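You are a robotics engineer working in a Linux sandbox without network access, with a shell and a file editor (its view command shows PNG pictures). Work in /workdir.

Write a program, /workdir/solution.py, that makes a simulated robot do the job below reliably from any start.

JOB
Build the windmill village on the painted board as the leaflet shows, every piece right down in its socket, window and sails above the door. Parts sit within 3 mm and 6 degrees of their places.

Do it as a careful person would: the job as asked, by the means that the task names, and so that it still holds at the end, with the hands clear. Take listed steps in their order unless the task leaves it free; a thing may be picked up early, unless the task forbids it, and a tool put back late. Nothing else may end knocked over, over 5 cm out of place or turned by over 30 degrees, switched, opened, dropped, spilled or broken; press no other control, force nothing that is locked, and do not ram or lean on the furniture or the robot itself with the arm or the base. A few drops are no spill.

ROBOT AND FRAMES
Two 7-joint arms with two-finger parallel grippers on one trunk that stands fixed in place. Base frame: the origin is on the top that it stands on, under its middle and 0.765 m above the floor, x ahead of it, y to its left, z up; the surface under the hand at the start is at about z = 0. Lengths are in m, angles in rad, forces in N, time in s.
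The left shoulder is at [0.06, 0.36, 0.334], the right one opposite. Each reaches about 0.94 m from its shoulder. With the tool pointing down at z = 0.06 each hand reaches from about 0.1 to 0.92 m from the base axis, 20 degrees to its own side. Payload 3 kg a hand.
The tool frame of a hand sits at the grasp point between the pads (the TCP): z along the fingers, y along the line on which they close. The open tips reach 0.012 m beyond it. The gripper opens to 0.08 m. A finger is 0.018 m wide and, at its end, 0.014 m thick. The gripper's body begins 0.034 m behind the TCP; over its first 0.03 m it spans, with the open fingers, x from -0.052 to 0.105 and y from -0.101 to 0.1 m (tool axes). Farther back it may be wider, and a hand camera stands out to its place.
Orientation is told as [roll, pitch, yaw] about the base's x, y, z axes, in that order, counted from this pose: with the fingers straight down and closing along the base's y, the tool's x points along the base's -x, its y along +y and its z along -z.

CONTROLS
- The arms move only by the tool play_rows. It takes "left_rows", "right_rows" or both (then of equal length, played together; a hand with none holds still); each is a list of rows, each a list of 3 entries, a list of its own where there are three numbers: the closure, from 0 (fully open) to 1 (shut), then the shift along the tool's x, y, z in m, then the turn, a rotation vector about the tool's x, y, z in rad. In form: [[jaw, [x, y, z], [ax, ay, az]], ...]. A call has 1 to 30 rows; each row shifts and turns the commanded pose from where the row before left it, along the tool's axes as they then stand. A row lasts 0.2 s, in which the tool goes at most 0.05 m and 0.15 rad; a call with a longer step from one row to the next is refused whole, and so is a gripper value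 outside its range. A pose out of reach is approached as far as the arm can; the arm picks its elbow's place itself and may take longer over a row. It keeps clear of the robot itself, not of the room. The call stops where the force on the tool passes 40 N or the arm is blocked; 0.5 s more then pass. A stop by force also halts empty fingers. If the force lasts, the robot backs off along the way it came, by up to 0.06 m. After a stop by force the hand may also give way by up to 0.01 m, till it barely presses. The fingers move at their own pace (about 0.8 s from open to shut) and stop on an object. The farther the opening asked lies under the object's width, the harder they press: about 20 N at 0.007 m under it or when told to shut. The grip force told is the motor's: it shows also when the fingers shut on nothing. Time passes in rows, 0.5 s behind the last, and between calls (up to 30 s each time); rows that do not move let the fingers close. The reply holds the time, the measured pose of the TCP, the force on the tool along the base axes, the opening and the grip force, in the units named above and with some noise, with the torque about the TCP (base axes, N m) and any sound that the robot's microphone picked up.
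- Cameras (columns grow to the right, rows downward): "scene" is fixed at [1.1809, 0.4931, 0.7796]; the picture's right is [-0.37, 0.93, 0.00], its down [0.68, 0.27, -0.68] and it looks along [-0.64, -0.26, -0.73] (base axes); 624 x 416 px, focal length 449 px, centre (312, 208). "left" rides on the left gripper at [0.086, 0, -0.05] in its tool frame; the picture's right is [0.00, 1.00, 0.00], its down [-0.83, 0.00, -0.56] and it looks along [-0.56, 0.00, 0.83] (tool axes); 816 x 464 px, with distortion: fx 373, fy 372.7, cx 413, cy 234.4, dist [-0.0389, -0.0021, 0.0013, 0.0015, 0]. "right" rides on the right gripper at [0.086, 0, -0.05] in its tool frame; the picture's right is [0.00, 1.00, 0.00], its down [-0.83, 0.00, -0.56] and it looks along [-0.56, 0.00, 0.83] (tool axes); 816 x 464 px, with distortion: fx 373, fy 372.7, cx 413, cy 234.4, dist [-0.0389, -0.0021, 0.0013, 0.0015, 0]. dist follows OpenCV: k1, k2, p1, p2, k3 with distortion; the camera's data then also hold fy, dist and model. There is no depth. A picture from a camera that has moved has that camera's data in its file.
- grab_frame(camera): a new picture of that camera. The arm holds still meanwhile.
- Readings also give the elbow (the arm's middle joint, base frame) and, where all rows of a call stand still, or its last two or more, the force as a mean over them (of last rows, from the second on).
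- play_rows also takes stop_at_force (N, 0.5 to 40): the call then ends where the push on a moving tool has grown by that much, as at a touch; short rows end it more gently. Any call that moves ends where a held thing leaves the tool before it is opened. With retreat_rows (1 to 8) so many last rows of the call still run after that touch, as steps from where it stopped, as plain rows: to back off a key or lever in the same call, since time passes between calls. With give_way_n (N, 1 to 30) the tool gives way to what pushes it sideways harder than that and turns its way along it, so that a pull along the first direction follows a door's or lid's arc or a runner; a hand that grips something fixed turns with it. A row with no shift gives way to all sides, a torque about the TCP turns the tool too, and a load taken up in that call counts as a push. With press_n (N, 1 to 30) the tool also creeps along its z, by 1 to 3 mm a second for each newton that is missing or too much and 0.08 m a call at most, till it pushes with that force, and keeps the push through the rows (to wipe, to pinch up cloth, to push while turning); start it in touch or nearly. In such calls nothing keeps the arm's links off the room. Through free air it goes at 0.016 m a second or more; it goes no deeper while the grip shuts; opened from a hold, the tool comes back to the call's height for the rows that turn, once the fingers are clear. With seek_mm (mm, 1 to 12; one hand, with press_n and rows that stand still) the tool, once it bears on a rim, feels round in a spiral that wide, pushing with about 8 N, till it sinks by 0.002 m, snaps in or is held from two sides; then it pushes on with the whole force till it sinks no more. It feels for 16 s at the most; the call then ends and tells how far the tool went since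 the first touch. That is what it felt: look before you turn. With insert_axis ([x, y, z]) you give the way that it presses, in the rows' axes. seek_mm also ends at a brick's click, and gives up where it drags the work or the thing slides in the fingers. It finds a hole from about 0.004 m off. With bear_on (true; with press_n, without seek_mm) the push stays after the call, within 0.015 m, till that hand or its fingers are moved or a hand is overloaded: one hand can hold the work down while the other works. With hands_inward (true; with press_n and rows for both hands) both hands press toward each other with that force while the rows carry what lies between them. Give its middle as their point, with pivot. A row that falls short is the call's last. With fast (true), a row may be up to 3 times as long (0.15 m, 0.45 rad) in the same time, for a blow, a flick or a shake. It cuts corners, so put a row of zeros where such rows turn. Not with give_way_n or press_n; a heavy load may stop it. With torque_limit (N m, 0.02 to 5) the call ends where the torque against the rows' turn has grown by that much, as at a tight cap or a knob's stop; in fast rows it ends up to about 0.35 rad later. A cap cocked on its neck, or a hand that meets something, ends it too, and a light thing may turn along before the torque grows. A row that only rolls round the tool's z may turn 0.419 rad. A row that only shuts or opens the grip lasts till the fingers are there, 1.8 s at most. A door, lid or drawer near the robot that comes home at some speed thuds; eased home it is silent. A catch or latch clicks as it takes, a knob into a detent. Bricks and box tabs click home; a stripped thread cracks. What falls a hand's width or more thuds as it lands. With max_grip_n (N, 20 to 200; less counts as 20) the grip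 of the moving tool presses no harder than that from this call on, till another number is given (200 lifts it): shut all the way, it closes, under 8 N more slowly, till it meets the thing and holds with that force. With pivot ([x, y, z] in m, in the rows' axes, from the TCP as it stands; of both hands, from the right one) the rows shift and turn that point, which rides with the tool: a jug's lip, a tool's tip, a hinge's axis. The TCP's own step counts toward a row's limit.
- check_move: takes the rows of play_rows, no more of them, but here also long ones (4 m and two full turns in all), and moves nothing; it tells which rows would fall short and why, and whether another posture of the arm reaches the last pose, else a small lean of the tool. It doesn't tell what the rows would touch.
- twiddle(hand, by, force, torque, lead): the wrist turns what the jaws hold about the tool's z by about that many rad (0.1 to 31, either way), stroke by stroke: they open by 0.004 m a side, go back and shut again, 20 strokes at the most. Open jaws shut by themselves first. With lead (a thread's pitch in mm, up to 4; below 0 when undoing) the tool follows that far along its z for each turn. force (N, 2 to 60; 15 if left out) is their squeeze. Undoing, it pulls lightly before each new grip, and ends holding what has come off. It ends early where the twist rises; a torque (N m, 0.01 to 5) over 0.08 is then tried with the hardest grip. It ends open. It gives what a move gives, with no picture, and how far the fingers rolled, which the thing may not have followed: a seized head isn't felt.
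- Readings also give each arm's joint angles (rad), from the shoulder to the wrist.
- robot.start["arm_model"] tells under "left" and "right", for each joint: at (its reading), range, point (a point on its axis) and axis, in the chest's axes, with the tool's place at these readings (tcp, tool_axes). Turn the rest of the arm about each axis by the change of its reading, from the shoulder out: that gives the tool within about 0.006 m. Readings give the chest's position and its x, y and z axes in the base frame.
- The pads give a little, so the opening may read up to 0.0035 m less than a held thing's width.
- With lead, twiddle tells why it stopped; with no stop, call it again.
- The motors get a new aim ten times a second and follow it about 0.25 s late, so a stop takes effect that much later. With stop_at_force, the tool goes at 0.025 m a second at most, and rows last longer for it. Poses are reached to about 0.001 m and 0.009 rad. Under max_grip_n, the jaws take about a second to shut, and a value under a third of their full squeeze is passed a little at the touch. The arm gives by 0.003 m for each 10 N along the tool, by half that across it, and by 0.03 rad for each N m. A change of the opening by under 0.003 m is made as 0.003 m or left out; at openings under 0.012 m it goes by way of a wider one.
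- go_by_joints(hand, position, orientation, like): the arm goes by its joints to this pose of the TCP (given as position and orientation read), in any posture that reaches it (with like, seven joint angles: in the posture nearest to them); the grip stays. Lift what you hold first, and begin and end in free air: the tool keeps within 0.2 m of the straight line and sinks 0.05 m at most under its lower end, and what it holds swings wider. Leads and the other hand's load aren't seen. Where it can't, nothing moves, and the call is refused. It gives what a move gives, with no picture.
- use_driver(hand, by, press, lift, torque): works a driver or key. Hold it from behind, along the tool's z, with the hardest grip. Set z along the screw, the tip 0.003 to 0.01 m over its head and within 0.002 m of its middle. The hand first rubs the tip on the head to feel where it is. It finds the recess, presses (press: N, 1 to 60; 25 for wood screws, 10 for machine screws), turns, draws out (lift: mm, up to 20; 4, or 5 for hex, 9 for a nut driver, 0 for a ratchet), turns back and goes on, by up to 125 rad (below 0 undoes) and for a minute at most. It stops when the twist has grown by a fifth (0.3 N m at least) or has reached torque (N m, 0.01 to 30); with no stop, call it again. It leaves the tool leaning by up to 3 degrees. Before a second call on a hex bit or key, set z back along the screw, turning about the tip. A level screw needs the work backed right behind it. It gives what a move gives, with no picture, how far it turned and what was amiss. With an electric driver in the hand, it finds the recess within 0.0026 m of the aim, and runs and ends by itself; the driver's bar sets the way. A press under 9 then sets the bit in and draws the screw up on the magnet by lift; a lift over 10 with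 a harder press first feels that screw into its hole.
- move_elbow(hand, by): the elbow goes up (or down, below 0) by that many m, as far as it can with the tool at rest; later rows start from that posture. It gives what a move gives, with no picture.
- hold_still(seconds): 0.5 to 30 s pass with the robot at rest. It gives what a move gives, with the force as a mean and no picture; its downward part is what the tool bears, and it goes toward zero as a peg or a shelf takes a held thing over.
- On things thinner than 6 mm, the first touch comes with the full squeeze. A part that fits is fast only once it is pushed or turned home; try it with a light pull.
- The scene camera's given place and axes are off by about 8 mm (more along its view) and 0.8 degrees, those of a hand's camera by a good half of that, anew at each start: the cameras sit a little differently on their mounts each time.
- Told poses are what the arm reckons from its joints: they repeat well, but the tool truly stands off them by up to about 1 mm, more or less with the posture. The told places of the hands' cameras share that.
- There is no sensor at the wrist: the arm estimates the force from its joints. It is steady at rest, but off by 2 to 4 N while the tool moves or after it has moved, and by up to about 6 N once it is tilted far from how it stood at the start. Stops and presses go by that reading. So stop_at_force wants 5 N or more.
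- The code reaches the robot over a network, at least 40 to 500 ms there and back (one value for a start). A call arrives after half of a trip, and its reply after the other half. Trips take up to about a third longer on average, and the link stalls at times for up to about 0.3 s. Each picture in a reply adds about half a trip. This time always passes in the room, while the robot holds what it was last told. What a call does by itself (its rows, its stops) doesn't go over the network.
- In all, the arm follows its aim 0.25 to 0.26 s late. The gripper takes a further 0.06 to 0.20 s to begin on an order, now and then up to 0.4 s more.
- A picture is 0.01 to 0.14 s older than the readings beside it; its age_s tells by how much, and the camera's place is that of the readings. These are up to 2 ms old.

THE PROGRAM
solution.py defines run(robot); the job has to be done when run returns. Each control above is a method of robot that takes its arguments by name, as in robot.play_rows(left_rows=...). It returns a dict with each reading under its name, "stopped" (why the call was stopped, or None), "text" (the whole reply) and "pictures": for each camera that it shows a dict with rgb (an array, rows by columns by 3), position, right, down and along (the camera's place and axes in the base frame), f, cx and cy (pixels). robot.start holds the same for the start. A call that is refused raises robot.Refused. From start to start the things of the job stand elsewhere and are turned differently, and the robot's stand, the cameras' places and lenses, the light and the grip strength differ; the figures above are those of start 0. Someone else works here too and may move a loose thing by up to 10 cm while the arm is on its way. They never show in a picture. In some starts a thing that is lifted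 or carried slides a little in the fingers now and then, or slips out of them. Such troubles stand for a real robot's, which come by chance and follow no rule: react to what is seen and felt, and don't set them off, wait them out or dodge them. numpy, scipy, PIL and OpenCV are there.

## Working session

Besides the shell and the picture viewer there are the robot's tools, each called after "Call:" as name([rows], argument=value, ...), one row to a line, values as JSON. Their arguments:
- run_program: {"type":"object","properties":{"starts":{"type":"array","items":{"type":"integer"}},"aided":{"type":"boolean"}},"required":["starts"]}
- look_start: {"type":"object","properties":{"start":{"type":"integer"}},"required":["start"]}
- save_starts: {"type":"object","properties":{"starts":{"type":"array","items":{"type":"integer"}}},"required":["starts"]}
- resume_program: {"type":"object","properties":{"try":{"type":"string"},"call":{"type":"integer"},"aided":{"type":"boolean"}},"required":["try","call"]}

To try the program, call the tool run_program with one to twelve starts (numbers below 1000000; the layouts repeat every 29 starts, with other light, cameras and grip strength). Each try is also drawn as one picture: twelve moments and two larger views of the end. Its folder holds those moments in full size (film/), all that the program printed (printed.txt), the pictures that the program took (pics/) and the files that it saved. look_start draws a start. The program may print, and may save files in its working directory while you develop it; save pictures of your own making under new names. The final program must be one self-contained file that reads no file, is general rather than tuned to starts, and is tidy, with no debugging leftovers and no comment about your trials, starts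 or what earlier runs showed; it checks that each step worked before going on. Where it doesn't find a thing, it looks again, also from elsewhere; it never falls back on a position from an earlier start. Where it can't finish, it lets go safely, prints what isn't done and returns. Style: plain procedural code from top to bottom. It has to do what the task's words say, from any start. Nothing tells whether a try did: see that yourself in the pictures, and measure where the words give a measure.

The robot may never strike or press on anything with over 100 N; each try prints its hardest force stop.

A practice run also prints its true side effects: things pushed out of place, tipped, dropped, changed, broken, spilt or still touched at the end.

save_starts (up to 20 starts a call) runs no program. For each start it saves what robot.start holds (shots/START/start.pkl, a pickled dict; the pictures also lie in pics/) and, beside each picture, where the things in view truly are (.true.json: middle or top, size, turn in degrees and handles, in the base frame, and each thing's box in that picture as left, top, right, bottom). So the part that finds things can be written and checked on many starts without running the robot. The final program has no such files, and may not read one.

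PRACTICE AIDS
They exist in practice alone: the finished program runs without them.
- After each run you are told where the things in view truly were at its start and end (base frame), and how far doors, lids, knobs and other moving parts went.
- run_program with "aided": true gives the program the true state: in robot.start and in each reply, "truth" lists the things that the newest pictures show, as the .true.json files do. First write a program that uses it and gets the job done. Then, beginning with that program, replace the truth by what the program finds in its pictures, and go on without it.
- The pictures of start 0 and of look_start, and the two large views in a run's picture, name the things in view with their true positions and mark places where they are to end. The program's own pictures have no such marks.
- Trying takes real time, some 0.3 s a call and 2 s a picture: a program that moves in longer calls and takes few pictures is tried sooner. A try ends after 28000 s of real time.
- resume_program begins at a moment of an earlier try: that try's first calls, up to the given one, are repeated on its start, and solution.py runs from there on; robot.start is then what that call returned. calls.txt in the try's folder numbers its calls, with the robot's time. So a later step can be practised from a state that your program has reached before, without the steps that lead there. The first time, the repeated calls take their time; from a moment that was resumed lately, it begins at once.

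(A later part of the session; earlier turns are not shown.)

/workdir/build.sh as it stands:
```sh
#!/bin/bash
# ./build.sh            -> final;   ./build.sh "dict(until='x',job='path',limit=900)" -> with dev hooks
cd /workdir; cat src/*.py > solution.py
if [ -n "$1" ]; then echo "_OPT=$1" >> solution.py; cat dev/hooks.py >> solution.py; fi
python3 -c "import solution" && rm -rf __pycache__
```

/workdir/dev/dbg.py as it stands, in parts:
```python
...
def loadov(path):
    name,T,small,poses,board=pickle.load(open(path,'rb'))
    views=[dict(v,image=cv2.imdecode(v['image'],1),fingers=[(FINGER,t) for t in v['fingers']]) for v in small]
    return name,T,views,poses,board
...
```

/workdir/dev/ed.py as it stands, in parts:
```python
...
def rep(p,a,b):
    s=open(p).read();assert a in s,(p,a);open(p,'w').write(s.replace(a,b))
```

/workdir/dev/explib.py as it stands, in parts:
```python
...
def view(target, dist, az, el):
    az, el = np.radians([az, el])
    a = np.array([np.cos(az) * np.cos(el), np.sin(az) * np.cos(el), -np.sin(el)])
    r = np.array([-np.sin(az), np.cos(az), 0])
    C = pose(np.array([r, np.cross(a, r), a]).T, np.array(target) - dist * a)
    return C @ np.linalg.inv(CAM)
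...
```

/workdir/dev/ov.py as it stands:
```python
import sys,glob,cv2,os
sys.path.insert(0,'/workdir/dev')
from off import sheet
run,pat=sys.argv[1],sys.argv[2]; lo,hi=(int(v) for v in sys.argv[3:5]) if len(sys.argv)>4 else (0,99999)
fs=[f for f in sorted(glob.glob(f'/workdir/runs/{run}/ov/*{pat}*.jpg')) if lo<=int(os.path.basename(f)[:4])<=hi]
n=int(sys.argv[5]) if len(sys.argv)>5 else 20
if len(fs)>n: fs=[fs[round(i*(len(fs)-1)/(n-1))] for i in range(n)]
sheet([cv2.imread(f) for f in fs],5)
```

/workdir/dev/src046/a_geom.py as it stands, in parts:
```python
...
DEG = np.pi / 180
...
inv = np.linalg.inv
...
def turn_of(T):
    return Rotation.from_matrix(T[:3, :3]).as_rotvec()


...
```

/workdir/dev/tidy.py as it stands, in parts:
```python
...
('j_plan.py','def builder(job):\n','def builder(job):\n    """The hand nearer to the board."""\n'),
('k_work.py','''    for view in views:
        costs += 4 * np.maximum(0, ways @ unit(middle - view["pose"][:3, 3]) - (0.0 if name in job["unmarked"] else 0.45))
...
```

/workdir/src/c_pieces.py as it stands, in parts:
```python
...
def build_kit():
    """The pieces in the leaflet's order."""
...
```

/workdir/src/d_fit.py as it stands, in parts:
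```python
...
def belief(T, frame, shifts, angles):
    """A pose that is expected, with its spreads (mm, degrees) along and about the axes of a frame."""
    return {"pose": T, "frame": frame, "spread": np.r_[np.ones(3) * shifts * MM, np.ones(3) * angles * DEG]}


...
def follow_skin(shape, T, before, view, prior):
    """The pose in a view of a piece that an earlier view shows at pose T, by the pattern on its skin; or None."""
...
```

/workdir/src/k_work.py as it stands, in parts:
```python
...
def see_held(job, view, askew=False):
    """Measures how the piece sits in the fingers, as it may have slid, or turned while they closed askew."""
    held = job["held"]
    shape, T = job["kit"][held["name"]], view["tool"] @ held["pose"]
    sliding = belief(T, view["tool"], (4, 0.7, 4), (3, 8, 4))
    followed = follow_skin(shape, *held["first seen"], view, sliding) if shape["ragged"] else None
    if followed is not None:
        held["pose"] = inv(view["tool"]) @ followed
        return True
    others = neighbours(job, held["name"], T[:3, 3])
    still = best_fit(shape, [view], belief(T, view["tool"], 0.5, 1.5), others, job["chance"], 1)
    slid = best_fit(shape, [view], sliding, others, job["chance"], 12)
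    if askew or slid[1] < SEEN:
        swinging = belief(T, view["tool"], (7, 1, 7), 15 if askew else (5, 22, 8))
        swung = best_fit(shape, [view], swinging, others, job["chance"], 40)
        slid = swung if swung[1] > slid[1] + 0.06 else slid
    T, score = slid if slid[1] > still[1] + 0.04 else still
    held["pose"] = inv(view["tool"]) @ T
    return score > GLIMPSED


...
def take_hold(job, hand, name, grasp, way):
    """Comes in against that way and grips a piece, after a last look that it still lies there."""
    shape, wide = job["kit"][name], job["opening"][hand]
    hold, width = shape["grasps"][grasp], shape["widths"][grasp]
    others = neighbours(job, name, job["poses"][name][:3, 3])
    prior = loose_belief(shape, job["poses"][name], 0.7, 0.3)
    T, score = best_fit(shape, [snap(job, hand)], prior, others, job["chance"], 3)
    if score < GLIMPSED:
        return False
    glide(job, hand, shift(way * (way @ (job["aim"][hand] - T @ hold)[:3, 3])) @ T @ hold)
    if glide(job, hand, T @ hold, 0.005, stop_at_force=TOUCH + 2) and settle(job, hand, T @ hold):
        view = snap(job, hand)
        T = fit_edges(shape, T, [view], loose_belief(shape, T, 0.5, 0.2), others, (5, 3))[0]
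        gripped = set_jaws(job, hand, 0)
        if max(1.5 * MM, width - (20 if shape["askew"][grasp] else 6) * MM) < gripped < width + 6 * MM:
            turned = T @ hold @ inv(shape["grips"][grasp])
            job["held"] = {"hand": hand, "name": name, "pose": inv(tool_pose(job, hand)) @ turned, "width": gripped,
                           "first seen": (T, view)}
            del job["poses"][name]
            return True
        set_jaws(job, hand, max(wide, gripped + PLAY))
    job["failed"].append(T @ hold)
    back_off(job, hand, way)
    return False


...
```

Call:
run_program(starts=[889598,268459,124646,798926,472325,2907,2922,2920])

```text
start 889598: the program ran to its end; ended at 1263 s after 977 calls; force stops 0; side effects: none; picture: runs/048_start889598/film.png
truly, at the start (base frame, m): painted village board middle [0.549, 0.183, 0.01], turned 180.0 degrees; mill tower foot middle [0.762, 0.417, 0.038], turned -172.0 degrees; mill tower top middle [0.844, 0.347, 0.033], turned -73.0 degrees; well roof middle [0.664, 0.447, 0.036], turned 150.0 degrees; mill roof middle [0.754, 0.305, 0.034], turned -121.0 degrees; sail cross middle [0.301, 0.33, 0.03], turned -180.0 degrees; tall cypress middle [0.336, 0.212, 0.071], turned -180.0 degrees; stone well middle [0.871, 0.27, 0.024], turned -2.0 degrees; stone bridge middle [0.218, 0.458, 0.02], turned 91.0 degrees; little olive tree middle [0.312, 0.121, 0.034], turned 21.0 degrees; clay donkey middle [0.19, 0.318, 0.037], turned -28.0 degrees; short cypress middle [0.85, 0.216, 0.051], turned 179.0 degrees; windmill leaflet middle [0.556, -0.033, 0.133], turned -178.0 degrees; flower bunch middle [0.926, -0.019, 0.254], turned 90.0 degrees; village piece tray middle [0.266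, 0.322, 0.014], turned -180.0 degrees
truly, at the end (base frame, m): painted village board middle [0.549, 0.183, 0.01], turned -180.0 degrees; mill tower foot middle [0.594, 0.148, 0.04], turned -180.0 degrees; mill tower top middle [0.595, 0.143, 0.087], turned 180.0 degrees; well roof middle [0.632, 0.231, 0.046], turned 180.0 degrees; mill roof middle [0.595, 0.146, 0.13], turned 180.0 degrees; sail cross middle [0.595, 0.177, 0.133], turned 91.0 degrees; tall cypress middle [0.527, 0.115, 0.073], turned 95.0 degrees; stone well middle [0.633, 0.231, 0.026], turned -83.0 degrees; stone bridge middle [0.491, 0.228, 0.026], turned 180.0 degrees; little olive tree middle [0.454, 0.133, 0.044], turned 105.0 degrees; clay donkey middle [0.557, 0.233, 0.039], turned -180.0 degrees; short cypress middle [0.652, 0.117, 0.053], turned 18.0 degrees
The village is built.

start 268459: the program ran to its end; ended at 1645 s after 1130 calls; force stops 0; side effects: none; picture: runs/048_start268459/film.png
truly, at the start (base frame, m): painted village board middle [0.554, 0.202, 0.01], turned -179.0 degrees; mill tower foot middle [0.765, 0.411, 0.038], turned -146.0 degrees; mill tower top middle [0.873, 0.408, 0.033], turned 129.0 degrees; well roof middle [0.616, 0.373, 0.036], turned -167.0 degrees; mill roof middle [0.843, 0.298, 0.034], turned -179.0 degrees; sail cross middle [0.283, 0.324, 0.03], turned -177.0 degrees; tall cypress middle [0.333, 0.212, 0.071], turned 176.0 degrees; stone well middle [0.652, 0.433, 0.016], turned -32.0 degrees; stone bridge middle [0.181, 0.392, 0.024], turned 79.0 degrees; little olive tree middle [0.301, 0.117, 0.034], turned 122.0 degrees; clay donkey middle [0.361, 0.441, 0.037], turned 123.0 degrees; short cypress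 middle [0.86, 0.223, 0.051], turned 179.0 degrees; windmill leaflet middle [0.54, -0.073, 0.133], turned 180.0 degrees; village piece tray middle [0.272, 0.327, 0.014], turned 176.0 degrees; flower bunch middle [0.926, -0.019, 0.254], turned 90.0 degrees
truly, at the end (base frame, m): painted village board middle [0.554, 0.202, 0.01], turned -179.0 degrees; mill tower foot middle [0.6, 0.168, 0.04], turned -179.0 degrees; mill tower top middle [0.601, 0.162, 0.087], turned -179.0 degrees; well roof middle [0.636, 0.252, 0.046], turned -179.0 degrees; mill roof middle [0.601, 0.165, 0.13], turned -179.0 degrees; sail cross middle [0.6, 0.196, 0.133], turned 67.0 degrees; tall cypress middle [0.533, 0.134, 0.073], turned 43.0 degrees; stone well middle [0.637, 0.252, 0.026], turned -1.0 degrees; stone bridge middle [0.495, 0.246, 0.026], turned -180.0 degrees; little olive tree middle [0.46, 0.15, 0.044], turned -157.0 degrees; clay donkey middle [0.56, 0.252, 0.039], turned -179.0 degrees; short cypress middle [0.659, 0.138, 0.053], turned 27.0 degrees
The village is built.

start 124646: the program ran to its end; ended at 1425 s after 1030 calls; force stops 0; side effects: none; picture: runs/048_start124646/film.png
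truly, at the start (base frame, m): painted village board middle [0.549, 0.183, 0.01], turned 180.0 degrees; mill tower foot middle [0.637, 0.407, 0.03], turned -141.0 degrees; mill tower top middle [0.873, 0.355, 0.033], turned -61.0 degrees; well roof middle [0.834, 0.187, 0.027], turned 13.0 degrees; mill roof middle [0.748, 0.29, 0.034], turned -90.0 degrees; sail cross middle [0.301, 0.331, 0.03], turned 177.0 degrees; tall cypress middle [0.33, 0.212, 0.071], turned 177.0 degrees; stone well middle [0.838, 0.273, 0.024], turned 140.0 degrees; stone bridge middle [0.191, 0.308, 0.024], turned 55.0 degrees; little olive tree middle [0.272, 0.203, 0.042], turned -167.0 degrees; clay donkey middle [0.327, 0.441, 0.037], turned 162.0 degrees; short cypress middle [0.752, 0.415, 0.02], turned 63.0 degrees; windmill leaflet middle [0.547, -0.082, 0.133], turned -172.0 degrees; flower bunch middle [0.926, -0.019, 0.254], turned 90.0 degrees; village piece tray middle [0.266, 0.325, 0.014], turned 177.0 degrees
truly, at the end (base frame, m): painted village board middle [0.549, 0.183, 0.01], turned -180.0 degrees; mill tower foot middle [0.594, 0.147, 0.04], turned -180.0 degrees; mill tower top middle [0.594, 0.142, 0.087], turned -180.0 degrees; well roof middle [0.632, 0.23, 0.046], turned 0.0 degrees; mill roof middle [0.594, 0.145, 0.13], turned -180.0 degrees; sail cross middle [0.594, 0.176, 0.133], turned 98.0 degrees; tall cypress middle [0.527, 0.115, 0.073], turned 96.0 degrees; stone well middle [0.632, 0.231, 0.026], turned 115.0 degrees; stone bridge middle [0.491, 0.228, 0.026], turned 180.0 degrees; little olive tree middle [0.454, 0.133, 0.044], turned 92.0 degrees; clay donkey middle [0.556, 0.233, 0.039], turned 180.0 degrees; short cypress middle [0.652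, 0.117, 0.053], turned -88.0 degrees
The village is built.

start 798926: the program ran to its end; ended at 1386 s after 1091 calls; force stops 0; side effects: none; picture: runs/048_start798926/film.png
truly, at the start (base frame, m): painted village board middle [0.549, 0.183, 0.01], turned 180.0 degrees; mill tower foot middle [0.756, 0.404, 0.038], turned -146.0 degrees; mill tower top middle [0.874, 0.43, 0.033], turned -137.0 degrees; well roof middle [0.641, 0.359, 0.036], turned -112.0 degrees; mill roof middle [0.732, 0.276, 0.034], turned 157.0 degrees; sail cross middle [0.317, 0.326, 0.03], turned 179.0 degrees; tall cypress middle [0.35, 0.208, 0.071], turned 179.0 degrees; stone well middle [0.839, 0.298, 0.024], turned 84.0 degrees; stone bridge middle [0.154, 0.431, 0.02], turned 172.0 degrees; little olive tree middle [0.281, 0.164, 0.034], turned -54.0 degrees; clay donkey middle [0.214, 0.311, 0.037], turned -80.0 degrees; short cypress middle [0.838, 0.186, 0.02], turned 41.0 degrees; windmill leaflet middle [0.549, -0.063, 0.133], turned -176.0 degrees; flower bunch middle [0.926, -0.019, 0.254], turned 90.0 degrees; village piece tray middle [0.282, 0.319, 0.014], turned 179.0 degrees
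truly, at the end (base frame, m): painted village board middle [0.549, 0.183, 0.01], turned 180.0 degrees; mill tower foot middle [0.595, 0.148, 0.04], turned 180.0 degrees; mill tower top middle [0.595, 0.142, 0.087], turned 180.0 degrees; well roof middle [0.632, 0.231, 0.046], turned 0.0 degrees; mill roof middle [0.595, 0.145, 0.13], turned 180.0 degrees; sail cross middle [0.595, 0.176, 0.133], turned 90.0 degrees; tall cypress middle [0.527, 0.115, 0.073], turned 84.0 degrees; stone well middle [0.633, 0.231, 0.026], turned 40.0 degrees; stone bridge middle [0.491, 0.228, 0.026], turned -1.0 degrees; little olive tree middle [0.454, 0.133, 0.044], turned -52.0 degrees; clay donkey middle [0.556, 0.233, 0.039], turned 180.0 degrees; short cypress middle [0.652, 0.118, 0.053], turned -54.0 degrees
The village is built.

start 472325: the program ran to its end; ended at 1755 s after 1273 calls; force stops 0; side effects: none; picture: runs/048_start472325/film.png
truly, at the start (base frame, m): painted village board middle [0.549, 0.183, 0.01], turned -180.0 degrees; mill tower foot middle [0.769, 0.417, 0.038], turned -24.0 degrees; mill tower top middle [0.633, 0.372, 0.025], turned 49.0 degrees; well roof middle [0.864, 0.433, 0.023], turned -4.0 degrees; mill roof middle [0.767, 0.293, 0.034], turned 133.0 degrees; sail cross middle [0.304, 0.335, 0.03], turned 177.0 degrees; tall cypress middle [0.332, 0.215, 0.071], turned 177.0 degrees; stone well middle [0.873, 0.363, 0.024], turned -9.0 degrees; stone bridge middle [0.214, 0.424, 0.024], turned -90.0 degrees; little olive tree middle [0.244, 0.161, 0.034], turned -6.0 degrees; clay donkey middle [0.332, 0.445, 0.037], turned 162.0 degrees; short cypress middle [0.868, 0.221, 0.051], turned 180.0 degrees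; windmill leaflet middle [0.552, -0.051, 0.133], turned 179.0 degrees; flower bunch middle [0.926, -0.019, 0.254], turned 90.0 degrees; flower jug middle [0.946, -0.001, 0.101], turned 40.0 degrees; village piece tray middle [0.269, 0.329, 0.014], turned 177.0 degrees
truly, at the end (base frame, m): painted village board middle [0.549, 0.184, 0.01], turned 180.0 degrees; mill tower foot middle [0.594, 0.148, 0.04], turned 180.0 degrees; mill tower top middle [0.594, 0.143, 0.087], turned 180.0 degrees; well roof middle [0.631, 0.231, 0.046], turned 0.0 degrees; mill roof middle [0.594, 0.146, 0.13], turned 178.0 degrees; sail cross middle [0.595, 0.177, 0.133], turned 94.0 degrees; tall cypress middle [0.526, 0.115, 0.073], turned 80.0 degrees; stone well middle [0.632, 0.231, 0.026], turned 174.0 degrees; stone bridge middle [0.491, 0.228, 0.026], turned -1.0 degrees; little olive tree middle [0.453, 0.134, 0.044], turned -86.0 degrees; clay donkey middle [0.557, 0.233, 0.039], turned -180.0 degrees; short cypress middle [0.651, 0.117, 0.053], turned 44.0 degrees
The village is built.

start 2907: the program ran to its end; ended at 1988 s after 1567 calls; force stops 0; side effects: none; picture: runs/048_start2907/film.png
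truly, at the start (base frame, m): painted village board middle [0.592, -0.151, 0.01], turned 92.0 degrees; mill tower foot middle [0.706, -0.347, 0.038], turned 2.0 degrees; mill tower top middle [0.811, -0.417, 0.033], turned 106.0 degrees; well roof middle [0.668, -0.416, 0.039], turned 90.0 degrees; mill roof middle [0.862, -0.218, 0.026], turned -156.0 degrees; sail cross middle [0.718, 0.257, 0.022], turned 90.0 degrees; tall cypress middle [0.61, 0.05, 0.071], turned 90.0 degrees; stone well middle [0.707, -0.431, 0.024], turned -137.0 degrees; stone bridge middle [0.866, 0.166, 0.02], turned 151.0 degrees; little olive tree middle [0.533, 0.118, 0.034], turned 52.0 degrees; clay donkey middle [0.657, 0.143, 0.037], turned 140.0 degrees; short cypress middle [0.773, -0.265, 0.012], turned 67.0 degrees; teapot lid middle [0.215, -0.84, 0.146], turned 0.0 degrees; flower bunch middle [0.381, -0.526, 0.254], turned 0.0 degrees; village piece tray middle [0.72, 0.12, 0.014], turned 90.0 degrees; strawberry tartlet middle [0.435, -0.86, 0.035], turned 0.0 degrees
truly, at the end (base frame, m): painted village board middle [0.592, -0.151, 0.01], turned 92.0 degrees; mill tower foot middle [0.558, -0.197, 0.04], turned 92.0 degrees; mill tower top middle [0.553, -0.198, 0.087], turned 92.0 degrees; well roof middle [0.642, -0.233, 0.046], turned 92.0 degrees; mill roof middle [0.555, -0.198, 0.13], turned 93.0 degrees; sail cross middle [0.586, -0.196, 0.133], turned 92.0 degrees; tall cypress middle [0.523, -0.131, 0.073], turned -135.0 degrees; stone well middle [0.642, -0.232, 0.026], turned -131.0 degrees; stone bridge middle [0.636, -0.091, 0.026], turned 92.0 degrees; little olive tree middle [0.54, -0.057, 0.044], turned -4.0 degrees; clay donkey middle [0.642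, -0.157, 0.039], turned 92.0 degrees; short cypress middle [0.529, -0.255, 0.053], turned -146.0 degrees; flower bunch middle [0.381, -0.526, 0.254], turned 0.0 degrees; windmill leaflet middle [0.351, -0.137, 0.133], turned 87.0 degrees
The village is built.

start 2922: the program ran to its end; ended at 1667 s after 1112 calls; force stops 0; side effects: none; picture: runs/048_start2922/film.png
truly, at the start (base frame, m): painted village board middle [0.549, 0.183, 0.01], turned -180.0 degrees; mill tower foot middle [0.634, 0.37, 0.03], turned -85.0 degrees; mill tower top middle [0.769, 0.31, 0.033], turned 124.0 degrees; well roof middle [0.789, 0.427, 0.021], turned 156.0 degrees; mill roof middle [0.519, 0.414, 0.026], turned -108.0 degrees; sail cross middle [0.28, 0.42, 0.03], turned -28.0 degrees; tall cypress middle [0.35, 0.208, 0.071], turned 179.0 degrees; stone well middle [0.859, 0.274, 0.024], turned 168.0 degrees; stone bridge middle [0.177, 0.3, 0.02], turned -180.0 degrees; little olive tree middle [0.276, 0.15, 0.034], turned 149.0 degrees; clay donkey middle [0.168, 0.415, 0.021], turned -85.0 degrees; short cypress middle [0.831, 0.367, 0.02], turned 88.0 degrees; windmill leaflet middle [0.526, -0.039, 0.133], turned 177.0 degrees; flower bunch middle [0.926, -0.019, 0.254], turned 90.0 degrees; village piece tray middle [0.282, 0.319, 0.014], turned 179.0 degrees; flower jug middle [0.946, -0.001, 0.101], turned 40.0 degrees
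truly, at the end (base frame, m): painted village board middle [0.549, 0.183, 0.01], turned -180.0 degrees; mill tower foot middle [0.594, 0.148, 0.04], turned 180.0 degrees; mill tower top middle [0.594, 0.142, 0.087], turned -180.0 degrees; well roof middle [0.632, 0.232, 0.046], turned 0.0 degrees; mill roof middle [0.593, 0.145, 0.13], turned -179.0 degrees; sail cross middle [0.593, 0.176, 0.133], turned -88.0 degrees; tall cypress middle [0.527, 0.116, 0.073], turned 121.0 degrees; stone well middle [0.632, 0.231, 0.026], turned 71.0 degrees; stone bridge middle [0.492, 0.228, 0.026], turned -180.0 degrees; little olive tree middle [0.454, 0.134, 0.044], turned 146.0 degrees; clay donkey middle [0.556, 0.233, 0.039], turned 180.0 degrees; short cypress middle [0.652, 0.118, 0.053], turned -43.0 degrees
The village is built.

start 2920: the program ran to its end; ended at 1539 s after 1095 calls; force stops 0; side effects: none; picture: runs/048_start2920/film.png
truly, at the start (base frame, m): painted village board middle [0.583, -0.149, 0.01], turned 90.0 degrees; mill tower foot middle [0.813, -0.46, 0.038], turned 127.0 degrees; mill tower top middle [0.819, -0.23, 0.025], turned -60.0 degrees; well roof middle [0.625, -0.379, 0.046], turned 90.0 degrees; mill roof middle [0.712, -0.37, 0.034], turned 150.0 degrees; sail cross middle [0.69, 0.167, 0.03], turned -96.0 degrees; tall cypress middle [0.608, 0.05, 0.071], turned 89.0 degrees; stone well middle [0.715, -0.473, 0.024], turned 90.0 degrees; stone bridge middle [0.83, 0.161, 0.024], turned 104.0 degrees; little olive tree middle [0.527, 0.097, 0.034], turned 109.0 degrees; clay donkey middle [0.796, 0.053, 0.037], turned 173.0 degrees; short cypress middle [0.661, -0.446, 0.02], turned -167.0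 degrees; flower bunch middle [0.381, -0.526, 0.254], turned 0.0 degrees; village piece tray middle [0.715, -0.438, 0.012], turned 90.0 degrees; windmill leaflet middle [0.338, -0.142, 0.133], turned 84.0 degrees; flower jug middle [0.399, -0.546, 0.101], turned -50.0 degrees
truly, at the end (base frame, m): painted village board middle [0.583, -0.149, 0.01], turned 90.0 degrees; mill tower foot middle [0.548, -0.194, 0.04], turned 90.0 degrees; mill tower top middle [0.543, -0.193, 0.087], turned 90.0 degrees; well roof middle [0.631, -0.232, 0.046], turned 90.0 degrees; mill roof middle [0.546, -0.193, 0.13], turned 90.0 degrees; sail cross middle [0.577, -0.193, 0.133], turned -175.0 degrees; tall cypress middle [0.515, -0.127, 0.073], turned 179.0 degrees; stone well middle [0.632, -0.232, 0.026], turned -23.0 degrees; stone bridge middle [0.628, -0.092, 0.026], turned -90.0 degrees; little olive tree middle [0.533, -0.054, 0.044], turned 84.0 degrees; clay donkey middle [0.633, -0.156, 0.039], turned 90.0 degrees; short cypress middle [0.517, -0.252, 0.053], turned -144.0 degrees; flower bunch middle [0.381, -0.526, 0.254], turned 0.0 degrees; windmill leaflet middle [0.338, -0.142, 0.133], turned 84.0 degrees
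The village is built.
```

```bash
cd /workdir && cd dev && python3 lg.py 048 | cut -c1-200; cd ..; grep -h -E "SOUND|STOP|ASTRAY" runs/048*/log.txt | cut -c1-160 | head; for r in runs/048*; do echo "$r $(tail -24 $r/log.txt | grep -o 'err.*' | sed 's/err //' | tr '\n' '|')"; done
```

```text
# 048_start124646 1654 c1007 e
   c78 tower foot: ASTRAY@154 scan9 seat t
   c427 short cypress: spare t ASTRAY@484 seat t
   c723 well roof: rest t seat t
   c817 stone bridge: seat app(0,2)
# 048_start268459 1837 c1107 e
   c742 stone bridge: rest app(0,2) t seat
   c816 donkey: seat REFUSED@836*3
   c929 well roof(2): seat*2
# 048_start2907 2223 c1547 e
   c321 tower top: NOLOOK@331 scan3 seat t
   c554 short cypress: rest seat t rest*2 seat t
   c986 well roof: rest NOLOOK@1029 ASTRAY@1056 scan3 seat t
   c1141 stone bridge: rest seat
   c1222 donkey: rest seat
   c1376 well roof(2): seat*2
# 048_start2920 1695 c1080 e
   c474 short cypress: rest seat t
   c629 sail cross: rest seat
   c736 stone well: rest seat t
   c810 well roof: seat t seat
# 048_start2922 1825 c1089 e
   c436 short cypress: rest seat t
   c585 sail cross: seat*2
   c738 well roof: seat t seat
   c838 stone bridge: rest ASTRAY@847 REFUSED@861 t seat
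   c921 donkey: rest seat
# 048_start472325 1993 c1248 e
   c515 olive tree: seat t*12
   c926 well roof: rest seat t seat
# 048_start798926 1578 c1068 e
   c454 short cypress: rest PICK FAILED@473 NOLOOK@486 scan3 rest seat t seat
   c642 olive tree: seat t ASTRAY@692
   c866 stone bridge: rest t seat
   c938 donkey: seat ASTRAY@947
# 048_start889598 1443 c959 en
   c432 short cypress: seat t*2
   c513 olive tree: seat ASTRAY@521 t
   c672 well roof: scan3 seat t
   c768 stone bridge: seat REFUSED@792
 230 c154    ASTRAY [0.08, -0.09, 0.05, 2.54, -0.95, 0.68, -1.2] [-0.35, -0.01, 0.51, 2.44, -0.92, 0.71, -1.2] [0.09, -0.01, 0.07, 2.44, -0.93, 0.71, -1.2]
 831 c484    ASTRAY [0.61, 0.08, 0.02, 2.62, -1.11, 0.48, 0.48] [0.01, -0.03, 0.18, 2.22, 0.02, 0.88, 0.97] [0.36, -0.03, -0.16, 2.22, 0.01, 0.89, 0.97]
1527 c1056    ASTRAY [-0.21, 0.04, 0.17, 2.32, 0.26, 1.33, 0.35] [-0.53, 0.01, 0.59, 2.37, 0.32, 1.3, 0.41] [-0.16, 0.0, 0.22, 2.37, 0.32, 1.3, 0.41]
1449 c847    ASTRAY [-0.14, -0.02, -0.05, 2.69, -0.61, 0.88, -0.64] [0.37, 0.03, -0.33, 2.46, -1.51, 0.61, -0.41] [-0.03, 0.03, 0.06, 2.46, -1.52, 0.62, -0.4]
1008 c692    ASTRAY [0.4, 0.16, 0.01, 2.56, 1.14, 0.48, -0.52] [0.19, -0.02, 0.44, 2.44, -0.88, 0.84, -1.84] [0.52, -0.02, 0.11, 2.44, -0.88, 0.84, -1.84]
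1412 c947    ASTRAY [0.11, -0.0, 0.23, 2.81, -0.04, 0.99, -0.95] [0.06, -0.01, 0.78, 2.93, -0.49, 1.1, -0.14] [0.36, -0.02, 0.48, 2.93, -0.49, 1.1, -0.14]
 794 c521    ASTRAY [1.72, -0.1, -0.67, 2.74, -0.63, 0.86, 0.92] [0.32, -0.01, 0.45, 2.81, -0.03, 0.48, -0.14] [0.64, -0.01, 0.12, 2.81, -0.05, 0.48, -0.13]
runs/048_start124646 0.5 -0.2 0.3|0.8 -0.0 0.6|0.6 0.5 0.6|1.2 0.2 1.0|0.1 0.1 0.6|0.0 0.4 0.5|0.1 0.1 0.4|0.3 0.3 2.5|0.2 -0.3 0.3|0.7 0.6 0.4|0.5 0.8 0.3|0.7 -0.3 0.7|
runs/048_start268459 0.8 -0.4 0.5|0.7 -0.1 0.7|0.9 0.7 0.9|0.9 -0.2 0.8|0.1 -0.2 0.4|0.0 0.4 0.6|0.1 -0.0 0.5|0.3 0.1 4.0|0.8 -0.3 0.2|0.1 0.2 1.0|0.4 0.7 1.1|0.8 -0.3 0.4|
runs/048_start2907 0.4 -0.4 0.8|0.6 0.0 0.9|1.6 0.8 1.1|1.1 -0.3 1.2|0.1 0.1 0.4|0.0 0.5 0.5|0.1 -0.0 0.3|0.2 0.0 2.5|0.3 -0.3 0.5|0.4 -0.0 0.5|0.5 0.7 0.3|0.5 -0.3 0.7|
runs/048_start2920 0.5 -0.4 0.8|0.5 -0.4 0.3|0.2 0.3 0.4|0.9 0.3 0.7|0.1 -0.1 0.5|0.0 0.4 0.3|0.1 0.1 0.2|0.7 -0.2 2.5|0.6 -0.4 0.1|0.1 -0.2 0.8|0.6 0.8 0.3|0.4 -0.4 0.6|
runs/048_start2922 0.6 -0.3 0.6|0.7 -0.0 0.4|0.6 0.6 0.8|1.2 0.1 0.9|0.1 0.0 0.4|0.0 0.4 0.8|0.1 0.1 0.7|0.8 0.3 3.3|0.5 -0.3 0.1|0.5 0.5 0.5|0.5 0.8 0.4|0.8 -0.2 0.7|
runs/048_start472325 0.6 -0.1 0.2|0.4 -0.3 0.2|0.2 0.3 0.2|1.0 0.4 1.6|0.1 -0.0 0.4|0.0 0.6 0.4|0.1 0.0 0.3|0.4 -0.0 2.5|0.5 -0.3 0.1|0.4 0.3 0.3|0.4 0.7 1.2|0.7 -0.2 0.2|
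runs/048_start798926 0.6 -0.4 0.8|0.6 -0.0 0.6|0.8 0.5 0.4|1.1 -0.1 0.6|0.1 -0.1 0.5|0.0 0.4 0.8|0.1 -0.2 0.4|0.3 -0.1 2.6|0.7 -0.3 0.1|0.3 0.3 0.1|0.2 0.6 1.2|0.7 -0.3 0.5|
runs/048_start889598 0.6 -0.4 0.3|0.2 -0.1 0.5|0.9 0.5 0.7|1.1 0.1 0.5|0.1 -0.1 0.3|0.0 0.5 0.5|0.1 -0.2 0.6|0.1 0.0 2.7|0.6 -0.3 0.1|0.3 0.3 0.4|0.6 0.8 0.3|0.8 -0.4 0.5|
```

View /workdir/runs/048_start2920/film.png

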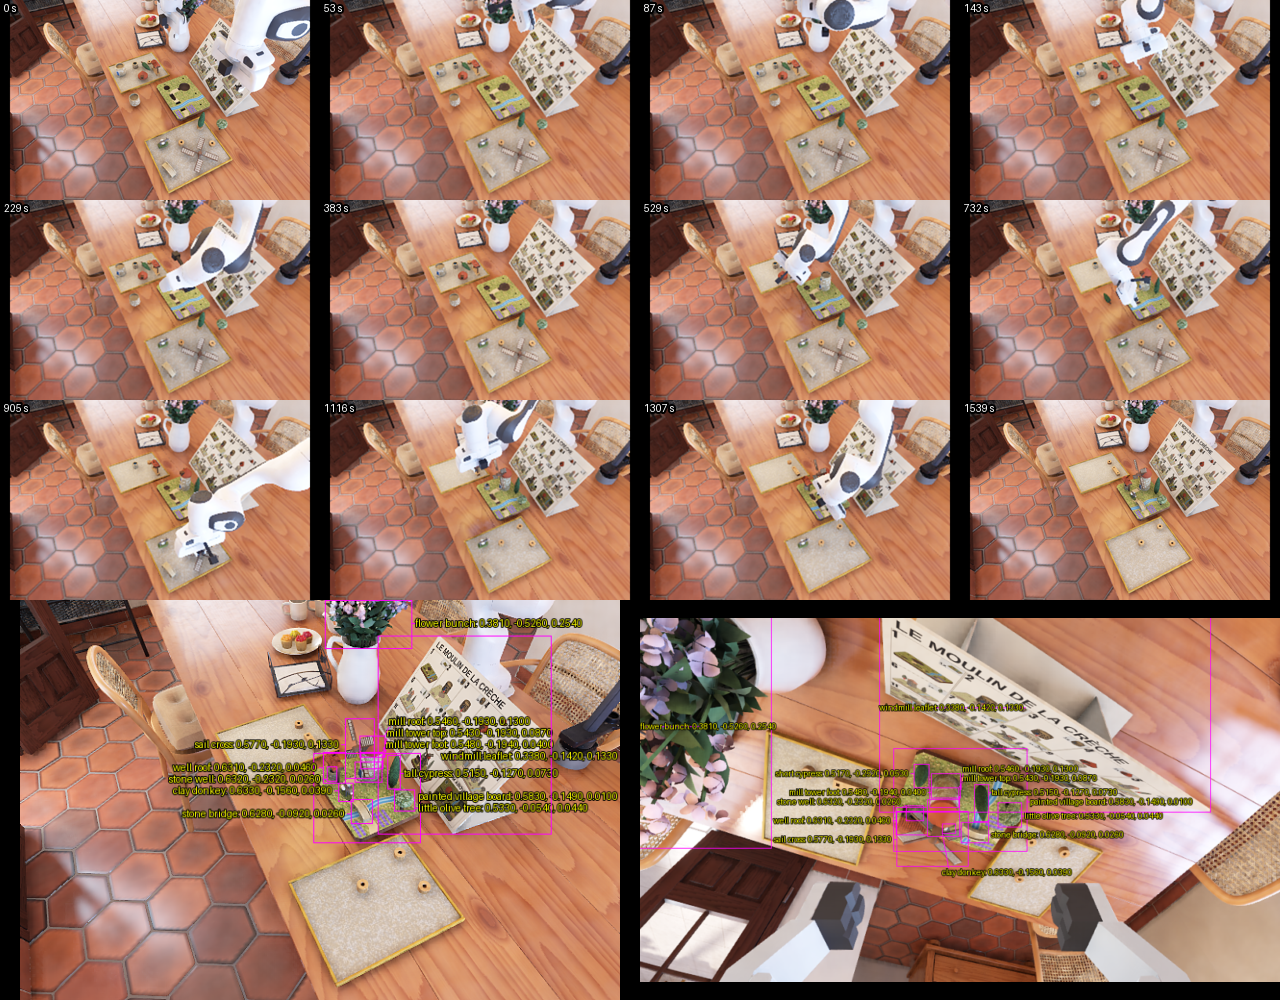

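```bash
cd /workdir && awk '/== olive/{f=1} /== sail/{if(f)exit} f' runs/048_start472325/log.txt | sed 's/^ *[0-9]* //; s/  */ /g' | cut -c1-120; cd dev; python3 ov.py 048_start472325 olive 515 760 10; grep -h "plan . olive tree w 49" ../runs/04[3578]*/log.txt | sed 's/.*tilts/tilts/' | sort | uniq -c | sort -rn | head -8
```

```text
c515 == olive tree
c522 look l olive tree True 0.80 2 mid [243.9 161.2 34.1] tilt 1 
c522 plan l olive tree w 49 at [ 0. 0. 51.] tilts 23 22
c546 touch [-0.2 0.6 8.5]
c555 held True 0.68 0.73 d 0.1 0.5 0.5 0.8 2.9 1.1 w 48.0
c559 held True 0.69 0.73 d 0.3 0.2 0.2 1.1 5.5 1.8 w 48.0
c571 touch [-0.3 0.7 8.1]
c573 held True 0.73 0.77 d -0.3 -0.2 -0.0 -1.0 -4.7 -1.7 w 48.0
c587 held True 0.64 0.70 d -0.6 0.0 1.5 -0.5 3.4 -1.1 w 48.0
c593 held True skin d 1.0 -0.5 -1.4 -0.4 -6.1 -0.1 w 48.0
c594 touch [5.2 3.6 9.3]
c607 held True 0.66 0.70 d 0.2 0.7 0.3 0.7 3.3 1.0 w 48.0
c620 touch [-0.5 2.2 8.9]
c635 touch [-1.9 0.1 8.7]
c658 held True skin d 0.2 -0.5 -0.0 -1.0 -2.9 -0.4 w 48.0
c659 touch [1.3 0.8 8.6]
c682 touch [2.8 0.3 8.2]
c690 held True 0.67 0.72 d 0.7 0.1 -0.4 0.3 6.1 1.8 w 48.0
c706 touch [0.7 1.4 8.3]
c708 held True skin d -0.1 -0.5 -0.5 -1.7 -7.0 -2.2 w 48.0
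c733 touch [-1.4 3.3 8.7]
c735 held True 0.66 0.72 d 0.0 -0.3 2.8 0.7 -5.5 0.0 w 48.0
c743 held True skin d -0.4 -0.4 -2.9 -0.4 3.9 2.2 w 48.0
c756 touch [-3.1 0.3 8.7]
c766 touch [-1.6 -2.1 8.9]
c776 touch [-0.2 -2.3 -0.2]
c800 release at 0.5 -2.2 1.8 0.0 0.6 45.5
c815 look l olive tree True 0.76 3 mid [453.5 133.8 44.4] tilt 1 err 0.1 0.0 0.3
      6 tilts 15 15
      5 tilts 7 7
      4 tilts 22 22
      3 tilts 8 7
      3 tilts 7 8
      2 tilts 30 30
      2 tilts 23 22
      2 tilts 0 0
```

View /workdir/v/a.png

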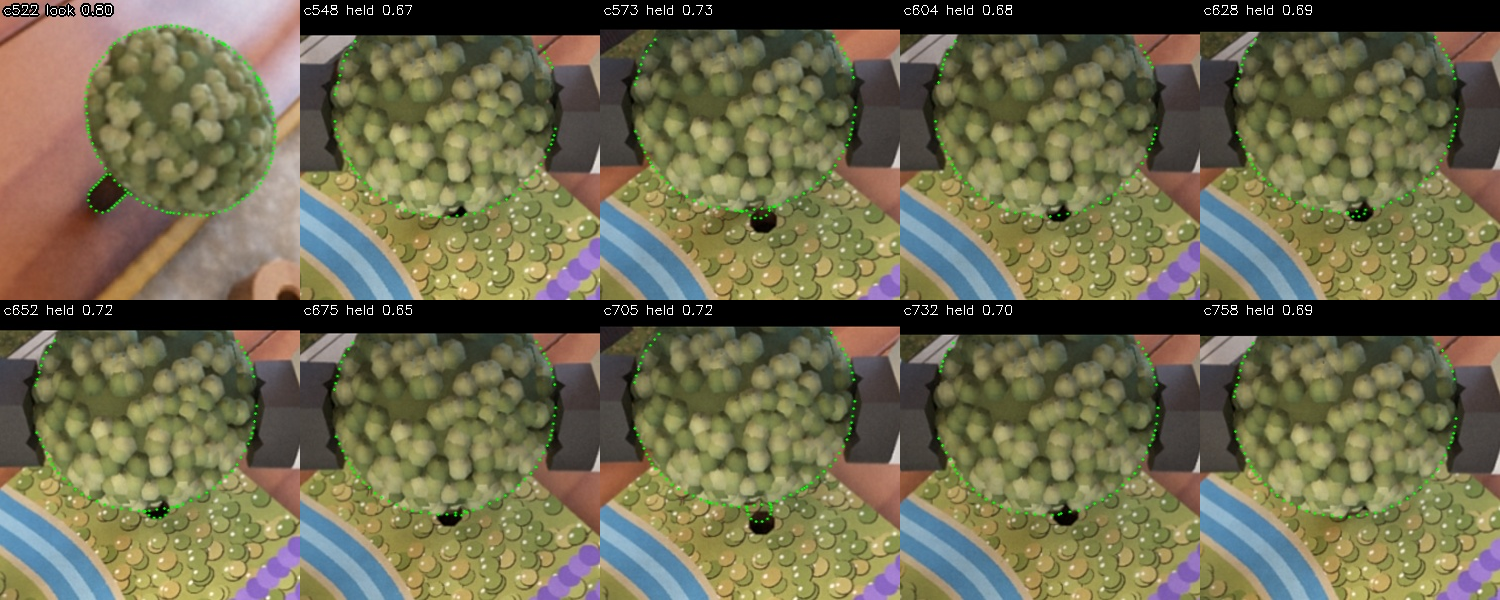

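```bash
cd /workdir/dev && python3 - <<'E'
from ed import *
rep('k_work.py','''    followed = follow_skin(shape, *held["first seen"], view, sliding) if shape["ragged"] else None
    if followed is not None:
        held["pose"] = inv(view["tool"]) @ followed
        return True
''','''    for before in held["seen"] if shape["ragged"] else ():
        followed = follow_skin(shape, *before, view, sliding)
        if followed is not None:
            held.update(pose=inv(view["tool"]) @ followed, seen=[held["seen"][0], (followed, view)])
            return True
''')
rep('k_work.py','"first seen": (T, view)}','"seen": [(T, view)]}')
E
grep -n "first seen" ../src/*.py *.py | cut -c1-100; cat > t59.py <<'E'
from dbg import *
six=lambda T: 'None' if T is None else ' '.join('%.1f'%v for v in np.r_[T[:3,3]*1000,turn_of(T)/DEG])
kit=build_kit();run,lo,hi=sys.argv[1],int(sys.argv[2]),int(sys.argv[3]);last=first=None;n=bad=0
for f in sorted(glob.glob(f'/workdir/runs/{run}/ov/*_held*.pkl')):
    c=int(os.path.basename(f)[:4])
    if not lo<=c<=hi: continue
    name,T,views,poses,board=loadov(f);v=views[0]
    if last is None: last=(T,v);first=H=inv(v['tool'])@T;continue
    r=follow_skin(kit[name],*last,v,belief(v['tool']@H,v['tool'],(4,.7,4),(3,8,4)));n+=1
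    if r is None: bad+=1;continue
    last=(r,v);H=inv(v['tool'])@r
print(run,n,'views',bad,'failed; drift over the whole chain',six(H@inv(first)))
E
python3 t59.py 048_start472325 525 800; python3 t59.py 047_start448 630 670; awk '/== short cypress/{f=1} /== olive/{if(f)exit} f' ../runs/048_start2907/log.txt | sed 's/^ *[0-9]* //; s/  */ /g' | cut -c1-120;  awk '/== short cypress/{f=1} /== olive/{if(f)exit} f' ../runs/048_start798926/log.txt | sed 's/^ *[0-9]* //; s/  */ /g' | cut -c1-120; awk '/== sail/{f=1} /== stone well/{if(f)exit} f' ../runs/048_start2922/log.txt | sed 's/^ *[0-9]* //; s/  */ /g' | cut -c1-120
```

```text
e1.py:32:                           "first seen": (T, view)}
final_v1.py:2129:    followed = follow_skin(shape, *held["first seen"], view, sliding) if shape["rag
final_v1.py:2181:                           "first seen": (T, view)}
048_start472325 53 views 0 failed; drift over the whole chain 0.0 -0.4 -0.2 2.3 -2.2 1.0
047_start448 6 views 1 failed; drift over the whole chain 0.1 0.1 0.1 0.2 0.1 -0.0
c554 == short cypress
c560 look r short cypress True 0.84 2 mid [ 773.1 -265.2 12.5] tilt 95 
c560 plan r rest [ 763.9 -173.9] t98 w 26 at [ 5.7 -1.5 27.2] tilts 6 0
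c588 look r short cypress True 0.83 2 mid [ 764.9 -215.6 12.6] tilt 95 
c588 plan r short cypress w 25 at [ 7.6 -2. 53.3] tilts 27 67
c617 touch [-0.6 -0.1 1. ]
c633 release at -0.0 -0.3 2.1 0.6 -0.3 -134.6
c644 look r short cypress True 0.80 2 mid [ 525.7 -250.9 53.7] tilt 9 err 0.1 0.9 7.9
c644 plan r rest [ 730.9 -109.6] t90 w 26 at [ 7.1 -1.9 32.2] tilts 52 30
c674 look r short cypress True 0.85 2 mid [ 753.3 -146.6 12.7] tilt 95 
c674 plan r rest [ 764.1 -173.9] t98 w 26 at [ 5.7 -1.5 39.2] tilts 5 0
c704 look r short cypress True 0.84 2 mid [ 765.3 -215.4 12.7] tilt 95 
c704 plan r short cypress w 25 at [ 7.6 -2. 53.3] tilts 28 68
c748 touch [-0.9 -0.3 0.3]
c774 release at 0.5 0.7 3.8 1.0 0.1 -133.9
c784 look r short cypress True 0.80 2 mid [ 529.3 -255.2 53.7] tilt 0 err 0.0 0.5 0.5
c454 == short cypress
c461 look l short cypress True 0.82 2 mid [838. 186.2 21. ] tilt 94 
c461 plan l rest [520.6 419.6] t90 w 22 at [ 5.4 -1.4 65.7] tilts 18 22
c473 PICK FAILED fit 0.81 grip 0.0
c486 look l short cypress False 0.41 3 mid [835.7 188.6 24.1] tilt 97 
c531 recognise 3 scans; missing []
c537 look l short cypress True 0.84 2 mid [815.5 231.3 20.8] tilt 95 
c537 plan l rest [520.4 419.3] t98 w 8 at [ 2.9 -0.8 3.6] tilts 6 0
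c567 look l short cypress True 0.83 2 mid [501.2 383.6 12.9] tilt 95 
c567 plan l short cypress w 26 at [ 5.8 -1.6 46. ] tilts 50 45
c596 touch [-0.5 -0. 0.2]
c606 release at 0.2 -0.2 1.5 -0.0 -0.0 -134.9
c616 look l short cypress True 0.83 2 mid [651.1 113.2 53.8] tilt 5 err 0.1 0.9 4.9
c616 plan l short cypress STANDUP w 25 at [ 2.8 -1.6 57.9] tilts 20 22
c632 release at 0.3 -0.4 1.0 -0.1 0.1 -134.9
c642 look l short cypress True 0.84 2 mid [652.6 117.3 53.6] tilt 1 err 0.0 0.5 0.9
c585 == sail cross
c592 look l sail cross True 0.84 2 mid [280.4 420.1 28.8] tilt 0 
c592 plan l sail cross w 16 at [ 6. -0. 47.] tilts 45 36
c619 roof -0.0 score 0.68
c622 roof 0.6 score 0.68
c625 roof 1.5 score 0.60
c628 roof 0.3 score 0.61
c631 release at 0.1 0.5 0.0 -0.2 0.0 89.9
c640 look l sail cross True 0.82 2 mid [595.6 175.4 132.5] tilt 83 err 0.5 -0.1 11.6
c640 plan l sail cross w 16 at [ 6. 0. 47.] tilts 39 36
c671 roof 1.7 score 0.80
c674 roof 0.6 score 0.81
c677 roof 0.4 score 0.79
c680 roof 0.2 score 0.80
c683 release at 1.0 -0.2 -0.2 0.2 0.1 90.0
c692 look l sail cross True 0.79 2 mid [593.7 175.1 132.6] tilt 83 err 0.7 -0.3 3.2
```

```bash
cd /workdir/dev && python3 - <<'E'
from ed import *
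rep('k_work.py','seen=[held["seen"][0], (followed, view)])','seen=held["seen"][:2] + [(followed, view)])')
import random
random.seed(49)
print([(random.randrange(100,34000)*29+l,l) for l in (17,12,19,1,0,14,16,21,25,27)])
E
cd .. && awk 'length>120' src/*.py; rm -rf runs/04[678]*/pics; ./build.sh "dict(limit=1500,quiet=2,total=4800,hard=2)"; python3 -c "
for p in ['/workdir/runs/048_start472325']: pass"
```

```text
[(130024, 17), (657326, 12), (788297, 19), (212919, 1), (617700, 0), (974617, 14), (97311, 16), (88065, 21), (527332, 25), (296262, 27)]
```

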